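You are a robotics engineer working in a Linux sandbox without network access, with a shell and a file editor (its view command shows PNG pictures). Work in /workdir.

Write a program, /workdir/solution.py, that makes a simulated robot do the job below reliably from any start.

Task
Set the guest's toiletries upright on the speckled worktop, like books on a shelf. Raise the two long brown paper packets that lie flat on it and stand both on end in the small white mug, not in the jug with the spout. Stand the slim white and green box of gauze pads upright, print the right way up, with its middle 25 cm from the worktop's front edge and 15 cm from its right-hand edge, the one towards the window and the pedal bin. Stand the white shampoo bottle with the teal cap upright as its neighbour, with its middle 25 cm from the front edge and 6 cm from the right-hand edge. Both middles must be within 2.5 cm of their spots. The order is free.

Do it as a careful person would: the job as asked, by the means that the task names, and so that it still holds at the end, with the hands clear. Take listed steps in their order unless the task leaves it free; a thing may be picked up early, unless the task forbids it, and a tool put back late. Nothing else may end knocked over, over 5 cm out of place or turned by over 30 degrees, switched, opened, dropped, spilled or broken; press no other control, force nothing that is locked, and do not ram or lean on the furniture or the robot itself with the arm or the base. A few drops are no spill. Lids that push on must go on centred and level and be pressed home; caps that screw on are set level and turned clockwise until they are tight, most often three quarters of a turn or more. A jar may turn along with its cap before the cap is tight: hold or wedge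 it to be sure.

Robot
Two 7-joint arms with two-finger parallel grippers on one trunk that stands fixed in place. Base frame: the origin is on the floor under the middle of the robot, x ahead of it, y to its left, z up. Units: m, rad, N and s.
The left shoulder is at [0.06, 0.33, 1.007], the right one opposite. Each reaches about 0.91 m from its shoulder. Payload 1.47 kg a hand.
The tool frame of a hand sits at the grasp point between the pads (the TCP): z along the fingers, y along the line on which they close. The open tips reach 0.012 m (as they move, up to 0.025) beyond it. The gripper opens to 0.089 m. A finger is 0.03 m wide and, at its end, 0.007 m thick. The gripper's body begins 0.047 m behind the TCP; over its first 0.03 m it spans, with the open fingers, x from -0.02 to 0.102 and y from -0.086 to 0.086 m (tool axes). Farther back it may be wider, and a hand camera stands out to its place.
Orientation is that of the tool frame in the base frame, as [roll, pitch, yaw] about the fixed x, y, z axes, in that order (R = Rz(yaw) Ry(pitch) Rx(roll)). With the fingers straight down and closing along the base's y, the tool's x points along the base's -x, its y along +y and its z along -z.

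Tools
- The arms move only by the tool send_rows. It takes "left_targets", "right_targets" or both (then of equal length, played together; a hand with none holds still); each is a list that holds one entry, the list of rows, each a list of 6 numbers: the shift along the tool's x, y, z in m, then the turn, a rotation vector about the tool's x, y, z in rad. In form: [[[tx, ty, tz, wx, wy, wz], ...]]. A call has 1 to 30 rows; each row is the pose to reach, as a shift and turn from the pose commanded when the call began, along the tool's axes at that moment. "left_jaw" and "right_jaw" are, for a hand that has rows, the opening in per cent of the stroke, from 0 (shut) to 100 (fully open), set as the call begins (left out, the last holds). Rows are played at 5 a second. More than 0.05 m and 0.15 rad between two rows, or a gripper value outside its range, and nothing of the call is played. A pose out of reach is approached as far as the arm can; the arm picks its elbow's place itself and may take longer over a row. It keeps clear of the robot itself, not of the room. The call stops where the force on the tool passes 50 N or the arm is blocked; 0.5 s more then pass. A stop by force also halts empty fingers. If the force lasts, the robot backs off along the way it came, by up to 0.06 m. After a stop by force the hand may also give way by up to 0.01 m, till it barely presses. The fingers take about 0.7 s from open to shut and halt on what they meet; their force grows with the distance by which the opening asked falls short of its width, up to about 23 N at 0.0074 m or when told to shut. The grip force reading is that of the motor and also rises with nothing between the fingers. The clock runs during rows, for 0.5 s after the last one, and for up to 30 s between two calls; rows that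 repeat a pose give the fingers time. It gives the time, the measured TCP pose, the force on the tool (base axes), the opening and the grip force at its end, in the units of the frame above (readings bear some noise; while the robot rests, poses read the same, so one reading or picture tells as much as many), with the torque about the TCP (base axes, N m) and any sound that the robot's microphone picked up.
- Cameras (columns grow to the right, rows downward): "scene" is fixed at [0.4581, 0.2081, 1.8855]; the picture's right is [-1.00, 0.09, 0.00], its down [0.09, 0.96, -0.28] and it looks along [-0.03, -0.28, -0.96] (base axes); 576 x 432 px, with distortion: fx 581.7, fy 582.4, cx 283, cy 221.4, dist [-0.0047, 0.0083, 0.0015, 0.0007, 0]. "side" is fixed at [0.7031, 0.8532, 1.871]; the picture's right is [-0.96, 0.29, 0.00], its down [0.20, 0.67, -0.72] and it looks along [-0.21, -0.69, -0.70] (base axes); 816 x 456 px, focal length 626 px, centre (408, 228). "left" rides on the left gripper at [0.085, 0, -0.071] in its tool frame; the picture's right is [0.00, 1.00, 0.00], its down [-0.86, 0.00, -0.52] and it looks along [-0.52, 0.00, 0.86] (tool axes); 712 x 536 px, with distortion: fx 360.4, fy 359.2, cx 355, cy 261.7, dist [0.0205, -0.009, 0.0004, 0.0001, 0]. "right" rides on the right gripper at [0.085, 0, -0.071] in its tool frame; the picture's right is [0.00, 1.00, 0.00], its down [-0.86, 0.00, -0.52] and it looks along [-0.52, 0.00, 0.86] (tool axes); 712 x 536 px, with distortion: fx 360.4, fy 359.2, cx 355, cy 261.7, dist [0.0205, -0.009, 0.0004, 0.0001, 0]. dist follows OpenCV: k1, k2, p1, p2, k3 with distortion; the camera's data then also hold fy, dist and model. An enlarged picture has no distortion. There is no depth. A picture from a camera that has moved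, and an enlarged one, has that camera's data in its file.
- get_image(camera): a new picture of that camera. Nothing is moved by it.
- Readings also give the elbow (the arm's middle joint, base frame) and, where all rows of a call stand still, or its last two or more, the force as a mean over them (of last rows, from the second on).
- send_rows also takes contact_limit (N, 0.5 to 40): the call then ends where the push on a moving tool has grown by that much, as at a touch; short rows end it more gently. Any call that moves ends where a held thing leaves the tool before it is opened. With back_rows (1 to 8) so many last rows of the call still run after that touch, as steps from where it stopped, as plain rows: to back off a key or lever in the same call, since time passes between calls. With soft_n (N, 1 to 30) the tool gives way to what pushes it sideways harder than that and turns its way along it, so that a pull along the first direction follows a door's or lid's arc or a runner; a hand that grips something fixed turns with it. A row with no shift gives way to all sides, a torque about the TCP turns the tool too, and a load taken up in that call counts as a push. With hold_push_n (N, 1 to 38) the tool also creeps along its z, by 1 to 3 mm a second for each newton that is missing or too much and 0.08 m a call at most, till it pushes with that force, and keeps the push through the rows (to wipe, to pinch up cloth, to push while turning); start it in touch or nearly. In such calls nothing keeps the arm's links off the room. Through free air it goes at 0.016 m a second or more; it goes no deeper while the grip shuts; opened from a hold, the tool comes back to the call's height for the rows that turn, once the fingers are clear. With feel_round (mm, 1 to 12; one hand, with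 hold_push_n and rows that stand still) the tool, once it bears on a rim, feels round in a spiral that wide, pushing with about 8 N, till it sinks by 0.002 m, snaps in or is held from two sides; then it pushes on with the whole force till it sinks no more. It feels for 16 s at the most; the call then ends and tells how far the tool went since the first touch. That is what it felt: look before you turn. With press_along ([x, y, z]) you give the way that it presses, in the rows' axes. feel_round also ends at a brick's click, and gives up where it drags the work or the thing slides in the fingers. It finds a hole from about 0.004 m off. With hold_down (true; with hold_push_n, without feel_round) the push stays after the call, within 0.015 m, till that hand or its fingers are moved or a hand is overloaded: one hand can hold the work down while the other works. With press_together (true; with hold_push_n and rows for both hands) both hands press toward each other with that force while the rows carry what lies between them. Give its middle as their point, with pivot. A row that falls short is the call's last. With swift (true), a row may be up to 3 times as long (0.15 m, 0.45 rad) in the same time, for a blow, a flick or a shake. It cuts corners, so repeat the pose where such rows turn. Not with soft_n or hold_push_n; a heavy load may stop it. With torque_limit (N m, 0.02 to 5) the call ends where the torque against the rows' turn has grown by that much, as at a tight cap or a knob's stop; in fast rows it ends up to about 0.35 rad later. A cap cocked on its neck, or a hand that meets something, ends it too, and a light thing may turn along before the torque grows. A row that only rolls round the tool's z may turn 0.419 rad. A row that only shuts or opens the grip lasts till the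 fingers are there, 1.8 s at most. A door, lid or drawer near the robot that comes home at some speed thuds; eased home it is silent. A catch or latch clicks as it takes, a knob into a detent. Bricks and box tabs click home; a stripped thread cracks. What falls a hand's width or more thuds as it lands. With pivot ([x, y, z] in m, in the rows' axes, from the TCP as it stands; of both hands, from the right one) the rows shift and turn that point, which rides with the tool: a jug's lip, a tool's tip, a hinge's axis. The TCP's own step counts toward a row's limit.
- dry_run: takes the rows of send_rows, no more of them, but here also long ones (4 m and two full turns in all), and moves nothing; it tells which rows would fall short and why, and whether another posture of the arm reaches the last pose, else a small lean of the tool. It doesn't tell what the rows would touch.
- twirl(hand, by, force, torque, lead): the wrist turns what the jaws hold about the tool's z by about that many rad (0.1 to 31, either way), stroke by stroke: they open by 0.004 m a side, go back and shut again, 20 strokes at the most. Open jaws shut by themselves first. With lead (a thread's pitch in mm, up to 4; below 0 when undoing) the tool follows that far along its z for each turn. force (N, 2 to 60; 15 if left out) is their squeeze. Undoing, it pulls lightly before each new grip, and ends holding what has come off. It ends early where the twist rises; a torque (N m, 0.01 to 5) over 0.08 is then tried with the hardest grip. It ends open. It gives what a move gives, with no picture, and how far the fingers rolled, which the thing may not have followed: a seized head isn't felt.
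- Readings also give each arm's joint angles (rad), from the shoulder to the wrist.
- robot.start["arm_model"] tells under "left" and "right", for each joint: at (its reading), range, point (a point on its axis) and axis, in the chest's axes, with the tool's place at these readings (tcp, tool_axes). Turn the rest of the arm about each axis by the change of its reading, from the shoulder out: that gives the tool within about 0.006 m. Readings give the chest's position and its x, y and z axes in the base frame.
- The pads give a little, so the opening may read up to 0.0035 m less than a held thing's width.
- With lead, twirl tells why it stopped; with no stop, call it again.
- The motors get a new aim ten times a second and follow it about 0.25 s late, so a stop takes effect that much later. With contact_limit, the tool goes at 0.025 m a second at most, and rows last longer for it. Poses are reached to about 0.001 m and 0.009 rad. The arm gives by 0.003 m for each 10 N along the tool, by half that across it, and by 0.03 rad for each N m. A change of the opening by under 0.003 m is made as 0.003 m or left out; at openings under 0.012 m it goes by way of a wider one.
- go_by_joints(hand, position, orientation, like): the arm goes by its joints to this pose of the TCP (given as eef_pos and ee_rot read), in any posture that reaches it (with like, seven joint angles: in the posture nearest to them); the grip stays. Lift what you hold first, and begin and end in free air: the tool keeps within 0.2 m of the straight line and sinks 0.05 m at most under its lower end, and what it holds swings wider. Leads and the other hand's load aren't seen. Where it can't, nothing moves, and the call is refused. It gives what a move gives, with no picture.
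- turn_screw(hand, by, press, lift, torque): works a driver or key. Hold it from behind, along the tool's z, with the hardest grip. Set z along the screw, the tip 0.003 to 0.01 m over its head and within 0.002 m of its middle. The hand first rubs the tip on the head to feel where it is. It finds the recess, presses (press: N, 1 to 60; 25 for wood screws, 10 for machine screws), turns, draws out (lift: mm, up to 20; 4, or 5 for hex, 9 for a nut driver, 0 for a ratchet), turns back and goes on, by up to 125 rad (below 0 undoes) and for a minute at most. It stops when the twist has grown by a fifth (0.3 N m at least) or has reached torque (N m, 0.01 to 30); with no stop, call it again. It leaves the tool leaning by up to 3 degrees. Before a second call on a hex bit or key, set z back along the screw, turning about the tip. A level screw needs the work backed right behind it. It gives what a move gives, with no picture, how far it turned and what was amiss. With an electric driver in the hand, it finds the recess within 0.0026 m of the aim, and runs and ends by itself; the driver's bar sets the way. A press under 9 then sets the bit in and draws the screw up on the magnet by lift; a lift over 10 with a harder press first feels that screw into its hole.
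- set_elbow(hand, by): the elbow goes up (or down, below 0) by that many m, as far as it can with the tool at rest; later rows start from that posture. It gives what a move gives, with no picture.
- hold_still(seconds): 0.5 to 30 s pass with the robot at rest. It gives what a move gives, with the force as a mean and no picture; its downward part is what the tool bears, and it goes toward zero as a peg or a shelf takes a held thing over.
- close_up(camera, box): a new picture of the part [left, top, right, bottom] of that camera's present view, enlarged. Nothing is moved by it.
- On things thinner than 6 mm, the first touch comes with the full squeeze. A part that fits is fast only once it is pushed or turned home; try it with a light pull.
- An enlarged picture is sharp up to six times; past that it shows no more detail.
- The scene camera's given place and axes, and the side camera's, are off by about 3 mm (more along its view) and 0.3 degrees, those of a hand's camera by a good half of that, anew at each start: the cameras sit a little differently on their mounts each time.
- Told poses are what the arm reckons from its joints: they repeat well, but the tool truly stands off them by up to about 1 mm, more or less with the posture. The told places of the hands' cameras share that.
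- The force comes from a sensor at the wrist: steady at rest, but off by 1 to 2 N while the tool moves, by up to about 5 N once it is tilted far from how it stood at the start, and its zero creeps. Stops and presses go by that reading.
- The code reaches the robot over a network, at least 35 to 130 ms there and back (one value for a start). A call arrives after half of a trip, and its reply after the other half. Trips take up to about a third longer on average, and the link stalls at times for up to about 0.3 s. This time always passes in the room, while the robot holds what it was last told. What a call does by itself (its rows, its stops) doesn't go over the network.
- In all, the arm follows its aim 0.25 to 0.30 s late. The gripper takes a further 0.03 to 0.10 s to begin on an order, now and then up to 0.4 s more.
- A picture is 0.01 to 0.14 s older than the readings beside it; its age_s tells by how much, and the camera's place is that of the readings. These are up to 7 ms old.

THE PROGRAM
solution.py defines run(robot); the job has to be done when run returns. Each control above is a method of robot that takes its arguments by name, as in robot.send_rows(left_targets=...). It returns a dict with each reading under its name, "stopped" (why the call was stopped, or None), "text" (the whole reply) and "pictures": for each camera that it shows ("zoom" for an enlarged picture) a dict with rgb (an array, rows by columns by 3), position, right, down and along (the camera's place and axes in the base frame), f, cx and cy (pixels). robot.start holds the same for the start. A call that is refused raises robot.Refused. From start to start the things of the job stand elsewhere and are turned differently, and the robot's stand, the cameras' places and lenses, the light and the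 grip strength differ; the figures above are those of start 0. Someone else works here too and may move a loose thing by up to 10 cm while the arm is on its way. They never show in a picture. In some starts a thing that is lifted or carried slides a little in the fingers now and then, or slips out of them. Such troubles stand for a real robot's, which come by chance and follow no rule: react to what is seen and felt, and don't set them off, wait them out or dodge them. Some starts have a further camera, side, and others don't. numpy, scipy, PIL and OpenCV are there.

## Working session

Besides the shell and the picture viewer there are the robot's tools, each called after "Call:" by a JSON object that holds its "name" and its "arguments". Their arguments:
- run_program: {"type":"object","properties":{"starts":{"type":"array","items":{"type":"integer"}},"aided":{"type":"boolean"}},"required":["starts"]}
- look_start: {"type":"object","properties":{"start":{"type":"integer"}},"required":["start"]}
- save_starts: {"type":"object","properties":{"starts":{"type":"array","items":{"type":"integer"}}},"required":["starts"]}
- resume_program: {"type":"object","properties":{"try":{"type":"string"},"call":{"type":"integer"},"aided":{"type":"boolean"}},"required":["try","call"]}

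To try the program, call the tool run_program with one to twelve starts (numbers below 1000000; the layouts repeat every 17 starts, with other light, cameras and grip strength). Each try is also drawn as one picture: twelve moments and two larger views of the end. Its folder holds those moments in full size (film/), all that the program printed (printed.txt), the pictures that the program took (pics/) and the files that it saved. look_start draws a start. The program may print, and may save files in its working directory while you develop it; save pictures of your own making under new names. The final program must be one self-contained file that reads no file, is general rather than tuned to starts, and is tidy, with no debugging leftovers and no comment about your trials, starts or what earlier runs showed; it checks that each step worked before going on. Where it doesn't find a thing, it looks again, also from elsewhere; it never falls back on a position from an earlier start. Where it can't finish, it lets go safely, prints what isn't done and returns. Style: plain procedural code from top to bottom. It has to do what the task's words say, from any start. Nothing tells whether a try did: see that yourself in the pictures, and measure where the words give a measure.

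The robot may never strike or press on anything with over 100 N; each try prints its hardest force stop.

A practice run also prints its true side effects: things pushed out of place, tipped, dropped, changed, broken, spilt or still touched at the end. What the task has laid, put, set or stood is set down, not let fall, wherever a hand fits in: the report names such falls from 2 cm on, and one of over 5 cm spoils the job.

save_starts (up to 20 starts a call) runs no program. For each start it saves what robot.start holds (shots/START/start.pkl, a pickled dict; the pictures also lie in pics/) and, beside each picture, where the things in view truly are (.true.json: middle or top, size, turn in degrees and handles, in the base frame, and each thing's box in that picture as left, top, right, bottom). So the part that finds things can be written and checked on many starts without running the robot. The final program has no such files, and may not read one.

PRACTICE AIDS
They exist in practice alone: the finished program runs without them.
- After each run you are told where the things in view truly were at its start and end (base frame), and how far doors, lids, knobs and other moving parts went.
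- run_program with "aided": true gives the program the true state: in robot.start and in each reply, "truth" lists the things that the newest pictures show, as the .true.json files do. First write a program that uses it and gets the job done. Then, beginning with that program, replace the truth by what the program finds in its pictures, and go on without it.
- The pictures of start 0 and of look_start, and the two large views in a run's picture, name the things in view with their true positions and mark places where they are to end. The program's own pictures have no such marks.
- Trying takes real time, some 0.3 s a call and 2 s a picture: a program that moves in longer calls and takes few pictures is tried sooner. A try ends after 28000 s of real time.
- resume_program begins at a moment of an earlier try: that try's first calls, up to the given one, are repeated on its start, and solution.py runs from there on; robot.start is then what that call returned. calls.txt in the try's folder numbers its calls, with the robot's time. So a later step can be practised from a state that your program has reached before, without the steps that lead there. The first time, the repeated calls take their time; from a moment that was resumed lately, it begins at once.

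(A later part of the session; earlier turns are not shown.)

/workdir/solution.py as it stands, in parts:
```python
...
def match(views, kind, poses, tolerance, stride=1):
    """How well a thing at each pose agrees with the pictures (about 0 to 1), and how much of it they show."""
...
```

View /workdir/runs/034_start210/film.png

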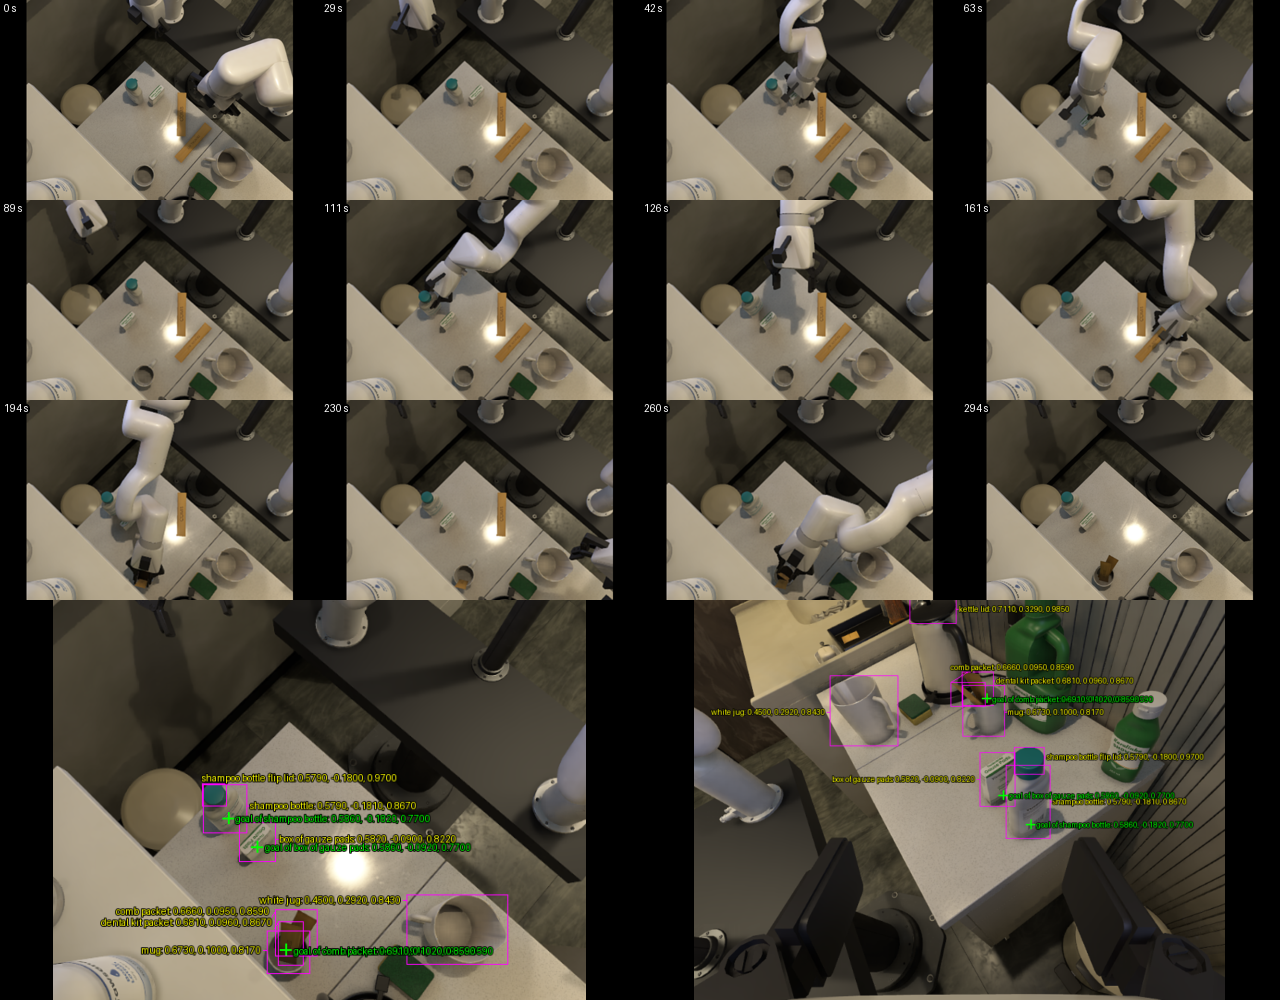

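View /workdir/runs/034_start213/film.png

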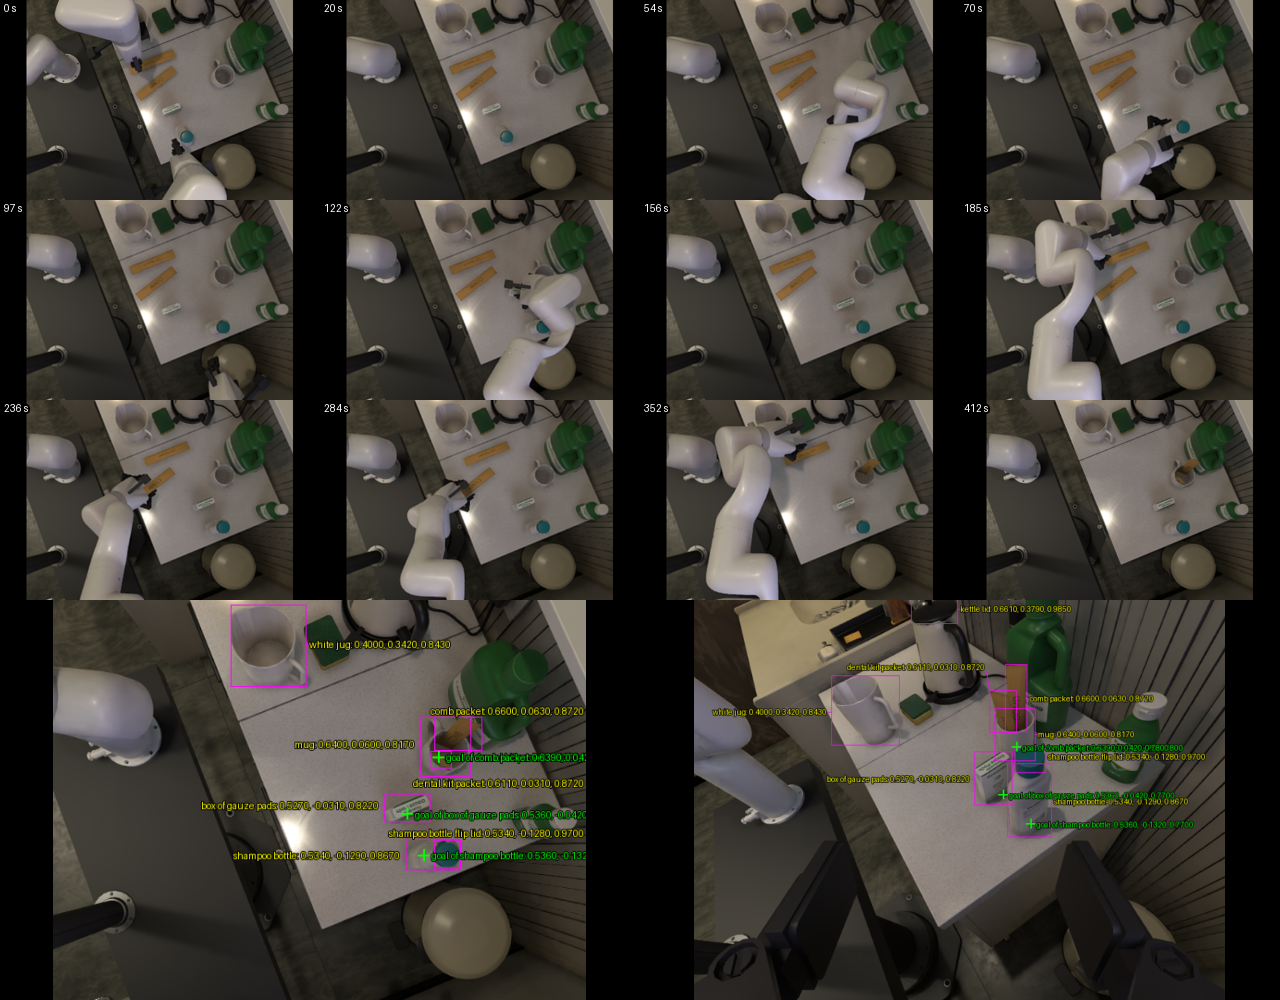

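Call:
{"name": "run_program", "arguments": {"starts": [219,220,221,222,223,224,225]}}

```text
start 219: the program ran to its end; ended at 329 s after 193 calls; force stops 0; side effects: none; picture: runs/035_start219/film.png
truly, at the start (base frame, m): dental kit packet middle [0.46, 0.11, 0.776], turned -90.0 degrees; mug middle [0.684, 0.014, 0.817], turned -94.0 degrees; comb packet middle [0.434, -0.03, 0.774], turned -98.0 degrees; shampoo bottle middle [0.353, -0.21, 0.867], turned -90.0 degrees; wash cupboard worktop top [0.609, -0.062, 0.77], turned -90.0 degrees; box of gauze pads middle [0.453, -0.136, 0.822], turned 0.0 degrees; shampoo bottle flip lid middle [0.353, -0.21, 0.97], turned to -0.0 degrees (shut 0.0, open 150.0); white jug middle [0.45, 0.242, 0.843], turned -60.0 degrees; kettle lid middle [0.711, 0.279, 0.985], turned to -0.0 degrees (shut 0.0, open 82.0); kettle switch middle [0.613, 0.227, 0.808], turned to 0.0 degrees (shut 0.0, open 14.0); sponge middle [0.565, 0.25, 0.786]; lid middle [0.8, 0.0, 1.036], turned -90.0 degrees; shower gel bottle flip lid middle [0.8, -0.25, 0.95], turned to -0.0 degrees (shut 0.0, open 150.0)
truly, at the end (base frame, m): dental kit packet middle [0.711, 0.021, 0.874], turned 72.0 degrees; mug middle [0.684, 0.014, 0.817], turned -94.0 degrees; comb packet middle [0.657, 0.04, 0.872], turned 74.0 degrees; shampoo bottle middle [0.585, -0.232, 0.867], turned -1.0 degrees; wash cupboard worktop top [0.609, -0.062, 0.77], turned -90.0 degrees; box of gauze pads middle [0.586, -0.145, 0.822], turned 0.0 degrees; shampoo bottle flip lid middle [0.585, -0.233, 0.97], turned to -0.0 degrees (shut 0.0, open 150.0); white jug middle [0.45, 0.242, 0.843], turned -60.0 degrees; kettle lid middle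 [0.711, 0.279, 0.985], turned to -0.0 degrees (shut 0.0, open 82.0)
truly, parts that move: shampoo bottle flip lid turns from 0 (shut) to 150 (open) degrees: -0 at the start, -0 to -0 on the way, -0 at the end; kettle lid turns from 0 (shut) to 82 (open) degrees: -0 at the start, -0 to -0 on the way, -0 at the end; kettle switch turns from 0 (shut) to 14 (open) degrees: 0 at the start, 0 to 0 on the way, 0 at the end; shower gel bottle flip lid turns from 0 (shut) to 150 (open) degrees: -0 at the start, -0 to -0 on the way, -0 at the end; wash cupboard drawer slides from 0 (shut) to 415 (open) mm: 0 at the start, 0 to 0 on the way, 0 at the end; spray bottle trigger turns from 0 (shut) to 20 (open) degrees: -0 at the start, -0 to -0 on the way, -0 at the end; top drawer unit drawer slides from 0 (shut) to 415 (open) mm: 0 at the start, 0 to 0 on the way, 0 at the end
Both packets stand in the mug, box and bottle on their spots.

start 220: the program ran to its end; ended at 298 s after 168 calls; force stops 0; side effects: none; picture: runs/035_start220/film.png
truly, at the start (base frame, m): dental kit packet middle [0.46, 0.16, 0.776], turned -90.0 degrees; mug middle [0.634, 0.066, 0.817], turned 172.0 degrees; comb packet middle [0.459, 0.014, 0.774], turned -93.0 degrees; shampoo bottle middle [0.482, -0.179, 0.867], turned -90.0 degrees; wash cupboard worktop top [0.609, -0.012, 0.77], turned -90.0 degrees; box of gauze pads middle [0.42, -0.08, 0.822], turned 0.0 degrees; shampoo bottle flip lid middle [0.482, -0.179, 0.97], turned to -0.0 degrees (shut 0.0, open 150.0); white jug middle [0.45, 0.292, 0.843], turned -60.0 degrees; kettle lid middle [0.711, 0.329, 0.985], turned to -0.0 degrees (shut 0.0, open 82.0); kettle switch middle [0.613, 0.277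, 0.808], turned to 0.0 degrees (shut 0.0, open 14.0)
truly, at the end (base frame, m): dental kit packet middle [0.678, 0.08, 0.874], turned 119.0 degrees; mug middle [0.635, 0.067, 0.817], turned 171.0 degrees; comb packet middle [0.622, 0.06, 0.872], turned 98.0 degrees; shampoo bottle middle [0.577, -0.181, 0.867], turned -179.0 degrees; wash cupboard worktop top [0.609, -0.012, 0.77], turned -90.0 degrees; box of gauze pads middle [0.582, -0.094, 0.822], turned -1.0 degrees; shampoo bottle flip lid middle [0.578, -0.181, 0.97], turned to -0.0 degrees (shut 0.0, open 150.0); white jug middle [0.45, 0.292, 0.843], turned -60.0 degrees; kettle lid middle [0.711, 0.329, 0.985], turned to -0.0 degrees (shut 0.0, open 82.0)
truly, parts that move: shampoo bottle flip lid turns from 0 (shut) to 150 (open) degrees: -0 at the start, -0 to -0 on the way, -0 at the end; kettle lid turns from 0 (shut) to 82 (open) degrees: -0 at the start, -0 to -0 on the way, -0 at the end; kettle switch turns from 0 (shut) to 14 (open) degrees: 0 at the start, 0 to 0 on the way, 0 at the end; shower gel bottle flip lid turns from 0 (shut) to 150 (open) degrees: -0 at the start, -0 to -0 on the way, -0 at the end; wash cupboard drawer slides from 0 (shut) to 415 (open) mm: 0 at the start, 0 to 0 on the way, 0 at the end; top drawer unit drawer slides from 0 (shut) to 415 (open) mm: 0 at the start, 0 to 0 on the way, 0 at the end
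Both packets stand in the mug, box and bottle on their spots.

start 221: the program ran to its end; ended at 331 s after 191 calls; force stops 0; side effects: none; picture: runs/035_start221/film.png
truly, at the start (base frame, m): dental kit packet middle [0.489, 0.103, 0.776], turned 92.0 degrees; mug middle [0.664, 0.041, 0.817], turned 100.0 degrees; comb packet middle [0.428, -0.065, 0.774], turned -106.0 degrees; shampoo bottle middle [0.356, -0.22, 0.867], turned -90.0 degrees; wash cupboard worktop top [0.609, -0.062, 0.77], turned -90.0 degrees; box of gauze pads middle [0.46, -0.155, 0.822], turned 0.0 degrees; shampoo bottle flip lid middle [0.356, -0.22, 0.97], turned to -0.0 degrees (shut 0.0, open 150.0); white jug middle [0.45, 0.242, 0.843], turned -60.0 degrees; kettle switch middle [0.613, 0.227, 0.808], turned to 0.0 degrees (shut 0.0, open 14.0); sponge middle [0.565, 0.25, 0.786]; kettle lid middle [0.711, 0.279, 0.985], turned to -0.0 degrees (shut 0.0, open 82.0); lid middle [0.8, 0.0, 1.036], turned -90.0 degrees; kettle middle [0.71, 0.251, 0.884], turned -90.0 degrees
truly, at the end (base frame, m): dental kit packet middle [0.696, 0.018, 0.874], turned -105.0 degrees; mug middle [0.664, 0.042, 0.817], turned 100.0 degrees; comb packet middle [0.637, 0.021, 0.872], turned 96.0 degrees; shampoo bottle middle [0.574, -0.222, 0.867], turned -176.0 degrees; wash cupboard worktop top [0.609, -0.062, 0.77], turned -90.0 degrees; box of gauze pads middle [0.582, -0.143, 0.823], turned -1.0 degrees; shampoo bottle flip lid middle [0.574, -0.222, 0.97], turned to -0.0 degrees (shut 0.0, open 150.0); white jug middle [0.45, 0.242, 0.843], turned -60.0 degrees; kettle lid middle [0.711, 0.279, 0.985], turned to -0.0 degrees (shut 0.0, open 82.0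)
truly, parts that move: shampoo bottle flip lid turns from 0 (shut) to 150 (open) degrees: -0 at the start, -0 to -0 on the way, -0 at the end; kettle switch turns from 0 (shut) to 14 (open) degrees: 0 at the start, 0 to 0 on the way, 0 at the end; kettle lid turns from 0 (shut) to 82 (open) degrees: -0 at the start, -0 to -0 on the way, -0 at the end; shower gel bottle flip lid turns from 0 (shut) to 150 (open) degrees: -0 at the start, -0 to -0 on the way, -0 at the end; wash cupboard drawer slides from 0 (shut) to 415 (open) mm: 0 at the start, 0 to 0 on the way, 0 at the end; top drawer unit drawer slides from 0 (shut) to 415 (open) mm: 0 at the start, 0 to 0 on the way, 0 at the end
Both packets stand in the mug, box and bottle on their spots.

start 222: the program ran to its end; ended at 287 s after 170 calls; force stops 0; side effects: none; picture: runs/035_start222/film.png
truly, at the start (base frame, m): dental kit packet middle [0.41, 0.16, 0.776], turned -90.0 degrees; mug middle [0.601, 0.028, 0.817], turned 177.0 degrees; comb packet middle [0.561, -0.089, 0.774], turned -81.0 degrees; shampoo bottle middle [0.433, -0.184, 0.867], turned -90.0 degrees; wash cupboard worktop top [0.559, -0.012, 0.77], turned -90.0 degrees; box of gauze pads middle [0.404, 0.002, 0.822], turned 0.0 degrees; shampoo bottle flip lid middle [0.433, -0.184, 0.97], turned to -0.0 degrees (shut 0.0, open 150.0); white jug middle [0.4, 0.292, 0.843], turned -60.0 degrees; shower gel bottle flip lid middle [0.75, -0.2, 0.95], turned to -0.0 degrees (shut 0.0, open 150.0); lid middle [0.75, 0.05, 1.036], turned -90.0 degrees; kettle lid middle [0.661, 0.329, 0.985], turned to -0.0 degrees (shut 0.0, open 82.0); shower gel bottle middle [0.75, -0.2, 0.858], turned -80.0 degrees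; kettle switch middle [0.563, 0.277, 0.808], turned to 0.0 degrees (shut 0.0, open 14.0); sponge middle [0.515, 0.3, 0.786]; nail brush middle [0.74, 0.195, 1.387], turned -10.0 degrees
truly, at the end (base frame, m): dental kit packet middle [0.591, 0.02, 0.874], turned 106.0 degrees; mug middle [0.601, 0.028, 0.817], turned 177.0 degrees; comb packet middle [0.646, 0.025, 0.861], turned 82.0 degrees; shampoo bottle middle [0.533, -0.177, 0.867], turned -177.0 degrees; wash cupboard worktop top [0.559, -0.012, 0.77], turned -90.0 degrees; box of gauze pads middle [0.529, -0.081, 0.822], turned 1.0 degrees; shampoo bottle flip lid middle [0.533, -0.176, 0.97], turned to -0.0 degrees (shut 0.0, open 150.0); white jug middle [0.4, 0.292, 0.843], turned -60.0 degrees; kettle lid middle [0.661, 0.329, 0.985], turned to -0.0 degrees (shut 0.0, open 82.0)
truly, parts that move: shampoo bottle flip lid turns from 0 (shut) to 150 (open) degrees: -0 at the start, -0 to -0 on the way, -0 at the end; shower gel bottle flip lid turns from 0 (shut) to 150 (open) degrees: -0 at the start, -0 to -0 on the way, -0 at the end; kettle lid turns from 0 (shut) to 82 (open) degrees: -0 at the start, -0 to -0 on the way, -0 at the end; kettle switch turns from 0 (shut) to 14 (open) degrees: 0 at the start, 0 to 0 on the way, 0 at the end; wash cupboard drawer slides from 0 (shut) to 415 (open) mm: 0 at the start, 0 to 0 on the way, 0 at the end; top drawer unit drawer slides from 0 (shut) to 415 (open) mm: 0 at the start, 0 to 0 on the way, 0 at the end
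Both packets stand in the mug, box and bottle on their spots.

start 223: the program ran to its end; ended at 291 s after 174 calls; force stops 0; side effects: none; picture: runs/035_start223/film.png
truly, at the start (base frame, m): dental kit packet middle [0.375, 0.14, 0.776], turned 83.0 degrees; mug middle [0.56, 0.11, 0.817], turned -155.0 degrees; comb packet middle [0.374, 0.001, 0.774], turned 88.0 degrees; shampoo bottle middle [0.434, -0.175, 0.867], turned -90.0 degrees; wash cupboard worktop top [0.559, -0.012, 0.77], turned -90.0 degrees; box of gauze pads middle [0.407, -0.052, 0.822], turned 0.0 degrees; shampoo bottle flip lid middle [0.434, -0.175, 0.97], turned to -0.0 degrees (shut 0.0, open 150.0); white jug middle [0.4, 0.292, 0.843], turned -60.0 degrees; kettle lid middle [0.661, 0.329, 0.985], turned to -0.0 degrees (shut 0.0, open 82.0); lid middle [0.75, 0.05, 1.036], turned -90.0 degrees; kettle switch middle [0.563, 0.277, 0.808], turned to 0.0 degrees (shut 0.0, open 14.0); sponge middle [0.515, 0.3, 0.786]; nail brush middle [0.74, 0.195, 1.387], turned -10.0 degrees; shower gel bottle flip lid middle [0.75, -0.2, 0.95], turned to -0.0 degrees (shut 0.0, open 150.0)
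truly, at the end (base frame, m): dental kit packet middle [0.604, 0.127, 0.874], turned -75.0 degrees; mug middle [0.56, 0.11, 0.817], turned -155.0 degrees; comb packet middle [0.546, 0.113, 0.871], turned -80.0 degrees; shampoo bottle middle [0.534, -0.175, 0.867], turned 155.0 degrees; wash cupboard worktop top [0.559, -0.012, 0.77], turned -90.0 degrees; box of gauze pads middle [0.533, -0.088, 0.822], turned 0.0 degrees; shampoo bottle flip lid middle [0.534, -0.175, 0.97], turned to -0.0 degrees (shut 0.0, open 150.0); white jug middle [0.4, 0.292, 0.843], turned -60.0 degrees; kettle lid middle [0.661, 0.329, 0.985], turned to -0.0 degrees (shut 0.0, open 82.0)
truly, parts that move: shampoo bottle flip lid turns from 0 (shut) to 150 (open) degrees: -0 at the start, -0 to -0 on the way, -0 at the end; kettle lid turns from 0 (shut) to 82 (open) degrees: -0 at the start, -0 to -0 on the way, -0 at the end; kettle switch turns from 0 (shut) to 14 (open) degrees: 0 at the start, 0 to 0 on the way, 0 at the end; shower gel bottle flip lid turns from 0 (shut) to 150 (open) degrees: -0 at the start, -0 to -0 on the way, -0 at the end; spray bottle trigger turns from 0 (shut) to 20 (open) degrees: -0 at the start, -0 to -0 on the way, -0 at the end; wash cupboard drawer slides from 0 (shut) to 415 (open) mm: 0 at the start, 0 to 0 on the way, 0 at the end; top drawer unit drawer slides from 0 (shut) to 415 (open) mm: 0 at the start, 0 to 0 on the way, 0 at the end
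Both packets stand in the mug, box and bottle on their spots.

start 224: the program ran to its end; ended at 313 s after 185 calls; force stops 0; side effects: none; picture: runs/035_start224/film.png
truly, at the start (base frame, m): dental kit packet middle [0.46, 0.21, 0.776], turned -90.0 degrees; mug middle [0.686, 0.076, 0.817], turned -84.0 degrees; comb packet middle [0.524, 0.051, 0.774], turned -177.0 degrees; shampoo bottle middle [0.373, -0.109, 0.867], turned -90.0 degrees; wash cupboard worktop top [0.609, 0.038, 0.77], turned -90.0 degrees; box of gauze pads middle [0.451, 0.112, 0.822], turned 0.0 degrees; shampoo bottle flip lid middle [0.373, -0.109, 0.97], turned to -0.0 degrees (shut 0.0, open 150.0); white jug middle [0.45, 0.342, 0.843], turned -60.0 degrees
truly, at the end (base frame, m): dental kit packet middle [0.654, 0.096, 0.874], turned 90.0 degrees; mug middle [0.685, 0.077, 0.817], turned -84.0 degrees; comb packet middle [0.709, 0.08, 0.872], turned -119.0 degrees; shampoo bottle middle [0.58, -0.126, 0.867], turned -177.0 degrees; wash cupboard worktop top [0.609, 0.038, 0.77], turned -90.0 degrees; box of gauze pads middle [0.576, -0.029, 0.823], turned -1.0 degrees; shampoo bottle flip lid middle [0.58, -0.126, 0.97], turned to -0.0 degrees (shut 0.0, open 150.0); white jug middle [0.45, 0.342, 0.843], turned -60.0 degrees; kettle lid middle [0.711, 0.38, 0.985], turned to -0.0 degrees (shut 0.0, open 82.0)
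truly, parts that move: shampoo bottle flip lid turns from 0 (shut) to 150 (open) degrees: -0 at the start, -0 to -0 on the way, -0 at the end; kettle lid turns from 0 (shut) to 82 (open) degrees: -0 at the start, -0 to -0 on the way, -0 at the end; kettle switch turns from 0 (shut) to 14 (open) degrees: 0 at the start, 0 to 0 on the way, 0 at the end; shower gel bottle flip lid turns from 0 (shut) to 150 (open) degrees: -0 at the start, -0 to -0 on the way, -0 at the end; wash cupboard drawer slides from 0 (shut) to 415 (open) mm: 0 at the start, 0 to 0 on the way, 0 at the end; spray bottle trigger turns from 0 (shut) to 20 (open) degrees: -0 at the start, -0 to -0 on the way, -0 at the end; top drawer unit drawer slides from 0 (shut) to 415 (open) mm: 0 at the start, 0 to 0 on the way, 0 at the end
Both packets stand in the mug, box and bottle on their spots.

start 225: the program ran to its end; ended at 302 s after 166 calls; force stops 0; side effects: none; picture: runs/035_start225/film.png
truly, at the start (base frame, m): dental kit packet middle [0.46, 0.16, 0.776], turned -90.0 degrees; mug middle [0.674, 0.027, 0.817], turned -170.0 degrees; comb packet middle [0.515, -0.148, 0.774], turned 147.0 degrees; shampoo bottle middle [0.387, -0.184, 0.867], turned -90.0 degrees; wash cupboard worktop top [0.609, -0.012, 0.77], turned -90.0 degrees; box of gauze pads middle [0.438, -0.031, 0.822], turned 0.0 degrees; shampoo bottle flip lid middle [0.387, -0.184, 0.97], turned to -0.0 degrees (shut 0.0, open 150.0); white jug middle [0.45, 0.292, 0.843], turned -60.0 degrees; kettle switch middle [0.613, 0.277, 0.808], turned to 0.0 degrees (shut 0.0, open 14.0); sponge middle [0.565, 0.3, 0.786]; kettle lid middle [0.711, 0.329, 0.985], turned to -0.0 degrees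 (shut 0.0, open 82.0); lid middle [0.8, 0.05, 1.036], turned -90.0 degrees; shower gel bottle flip lid middle [0.8, -0.2, 0.95], turned to -0.0 degrees (shut 0.0, open 150.0)
truly, at the end (base frame, m): dental kit packet middle [0.664, 0.03, 0.874], turned 94.0 degrees; mug middle [0.675, 0.027, 0.817], turned -171.0 degrees; comb packet middle [0.721, 0.027, 0.871], turned 80.0 degrees; shampoo bottle middle [0.584, -0.18, 0.867], turned 179.0 degrees; wash cupboard worktop top [0.609, -0.012, 0.77], turned -90.0 degrees; box of gauze pads middle [0.584, -0.09, 0.822], turned -1.0 degrees; shampoo bottle flip lid middle [0.584, -0.18, 0.97], turned to -0.0 degrees (shut 0.0, open 150.0); white jug middle [0.45, 0.292, 0.843], turned -60.0 degrees; kettle lid middle [0.711, 0.329, 0.985], turned to -0.0 degrees (shut 0.0, open 82.0)
truly, parts that move: shampoo bottle flip lid turns from 0 (shut) to 150 (open) degrees: -0 at the start, -0 to -0 on the way, -0 at the end; kettle switch turns from 0 (shut) to 14 (open) degrees: 0 at the start, 0 to 0 on the way, 0 at the end; kettle lid turns from 0 (shut) to 82 (open) degrees: -0 at the start, -0 to -0 on the way, -0 at the end; shower gel bottle flip lid turns from 0 (shut) to 150 (open) degrees: -0 at the start, -0 to -0 on the way, -0 at the end; wash cupboard drawer slides from 0 (shut) to 415 (open) mm: 0 at the start, 0 to 0 on the way, 0 at the end; top drawer unit drawer slides from 0 (shut) to 415 (open) mm: 0 at the start, 0 to 0 on the way, 0 at the end
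Both packets stand in the mug, box and bottle on their spots.
```

```bash
cd /workdir; cmp solution.py dev/final_candidate_4.py && echo "same as tested"; grep -n "open(\|pickle\|truth\|_Spy" solution.py; grep -n "print(" solution.py
cat > dev/seq.py <<'E'
import sys,glob,re
# one letter per call: g joints, s rows, c picture; moves are separated by the surveys
for d in sorted(glob.glob('/workdir/runs/034_*')+glob.glob('/workdir/runs/035_*')):
    L=[l.split() for l in open(d+'/calls.txt') if re.match(r'\s*\d+ ',l)]
    s=''.join({'go_by_joints':'g','send_rows':'s','close_up':'c'}.get(l[3],'?') for l in L)
    print(d[-8:],[(L[m.start()][0],m.group().count('s'),m.group().count('cc')) for m in re.finditer(r's[sc]*s',s)])
E
python dev/seq.py
```

```text
same as tested
1365:    print("Not done: " + ", ".join(left) if left else "Both packets stand in the mug, box and bottle on their spots.")
start209 [('15', 12, 6), ('52', 12, 6), ('91', 14, 6), ('131', 14, 6)]
start210 [('14', 13, 7), ('54', 12, 6), ('93', 14, 6), ('134', 14, 6)]
start211 [('14', 13, 6), ('52', 14, 8), ('95', 14, 6), ('135', 14, 6)]
start212 [('14', 17, 8), ('61', 13, 6), ('100', 14, 6), ('140', 7, 3), ('167', 15, 6)]
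start213 [('14', 13, 6), ('51', 13, 6), ('90', 7, 3), ('117', 10, 4), ('149', 14, 6), ('189', 14, 6)]
start214 [('14', 12, 6), ('52', 14, 6), ('93', 14, 6), ('131', 12, 6)]
start215 [('15', 13, 6), ('55', 12, 6), ('94', 14, 6), ('133', 15, 6)]
start216 [('14', 12, 6), ('54', 7, 3), ('80', 15, 7), ('122', 12, 6), ('160', 15, 6)]
start217 [('14', 12, 6), ('52', 12, 6), ('92', 10, 4), ('124', 14, 6), ('164', 14, 6)]
start218 [('15', 12, 6), ('54', 14, 6), ('93', 14, 6), ('135', 12, 6)]
start219 [('15', 12, 6), ('52', 5, 2), ('75', 14, 6), ('117', 15, 6), ('159', 12, 6)]
start220 [('15', 12, 6), ('52', 12, 6), ('91', 14, 6), ('132', 14, 6)]
start221 [('15', 12, 6), ('53', 5, 2), ('76', 14, 6), ('117', 14, 6), ('156', 13, 6)]
start222 [('14', 12, 6), ('54', 14, 6), ('96', 12, 6), ('134', 14, 6)]
start223 [('14', 12, 6), ('50', 14, 8), ('96', 14, 6), ('138', 14, 6)]
start224 [('14', 12, 6), ('53', 19, 10), ('108', 12, 6), ('146', 15, 7)]
start225 [('15', 14, 6), ('55', 12, 6), ('91', 13, 6), ('130', 14, 6)]
```

```bash
cd /workdir; cat > dev/mont.py <<'E'
import glob,re,cv2,numpy as np
rows=[]
for d,a in (('034_start213',117),('034_start217',92)):
    L=[l.split() for l in open(f'/workdir/runs/{d}/calls.txt') if re.match(r'\s*\d+ ',l)]
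    shots=[int(l[0]) for l in L if l[3]=='close_up']; fs=sorted(glob.glob(f'/workdir/runs/{d}/pics/*_zoom.png'))
    assert len(shots)==len(fs),(len(shots),len(fs))
    pick=[(n,f) for n,f in zip(shots,fs) if n>a][4:12]; ims=[]
    for n,f in pick:
        im=cv2.resize(cv2.imread(f),(400,300)); cv2.putText(im,f'{d[-3:]} call {n}',(5,20),0,0.6,(0,255,255),2); ims.append(im)
    rows+=[np.hstack(ims[:4]),np.hstack(ims[4:])]
cv2.imwrite('/workdir/dev/retakes.png',np.vstack(rows))
E
python dev/mont.py
```

```text
(no output)
```

View /workdir/dev/retakes.png

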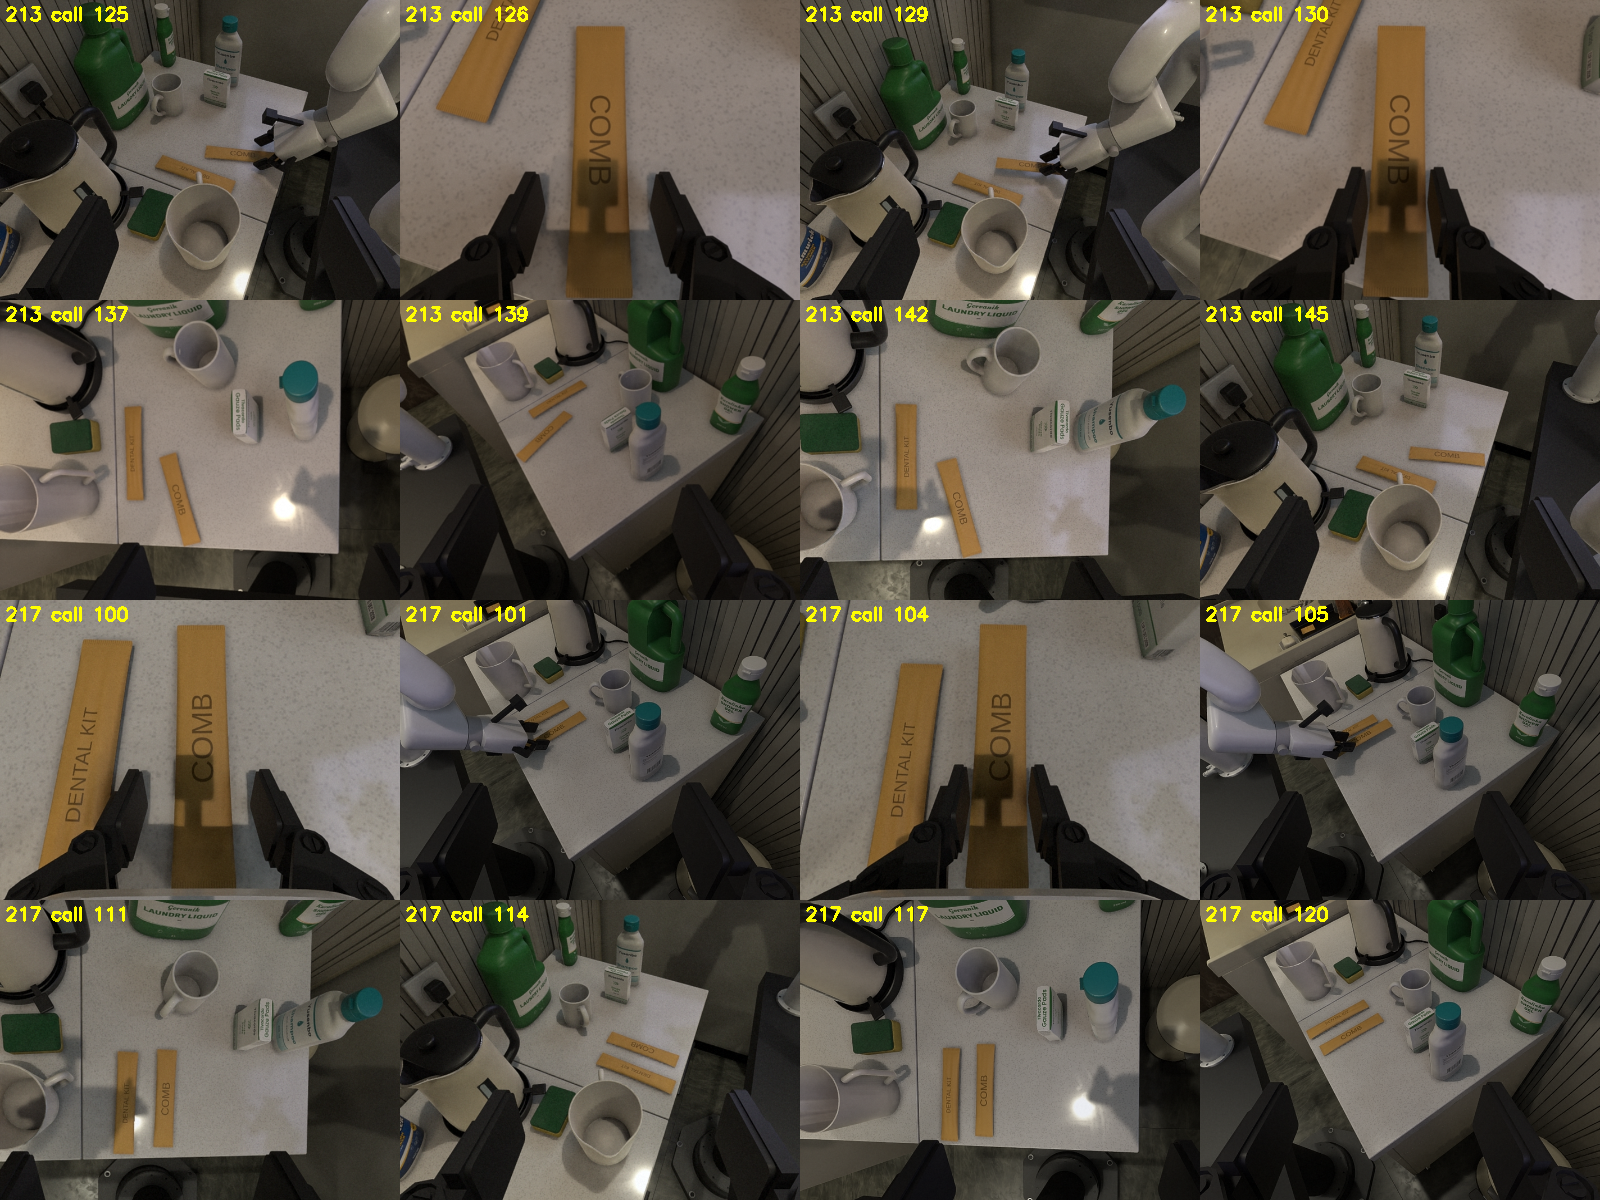

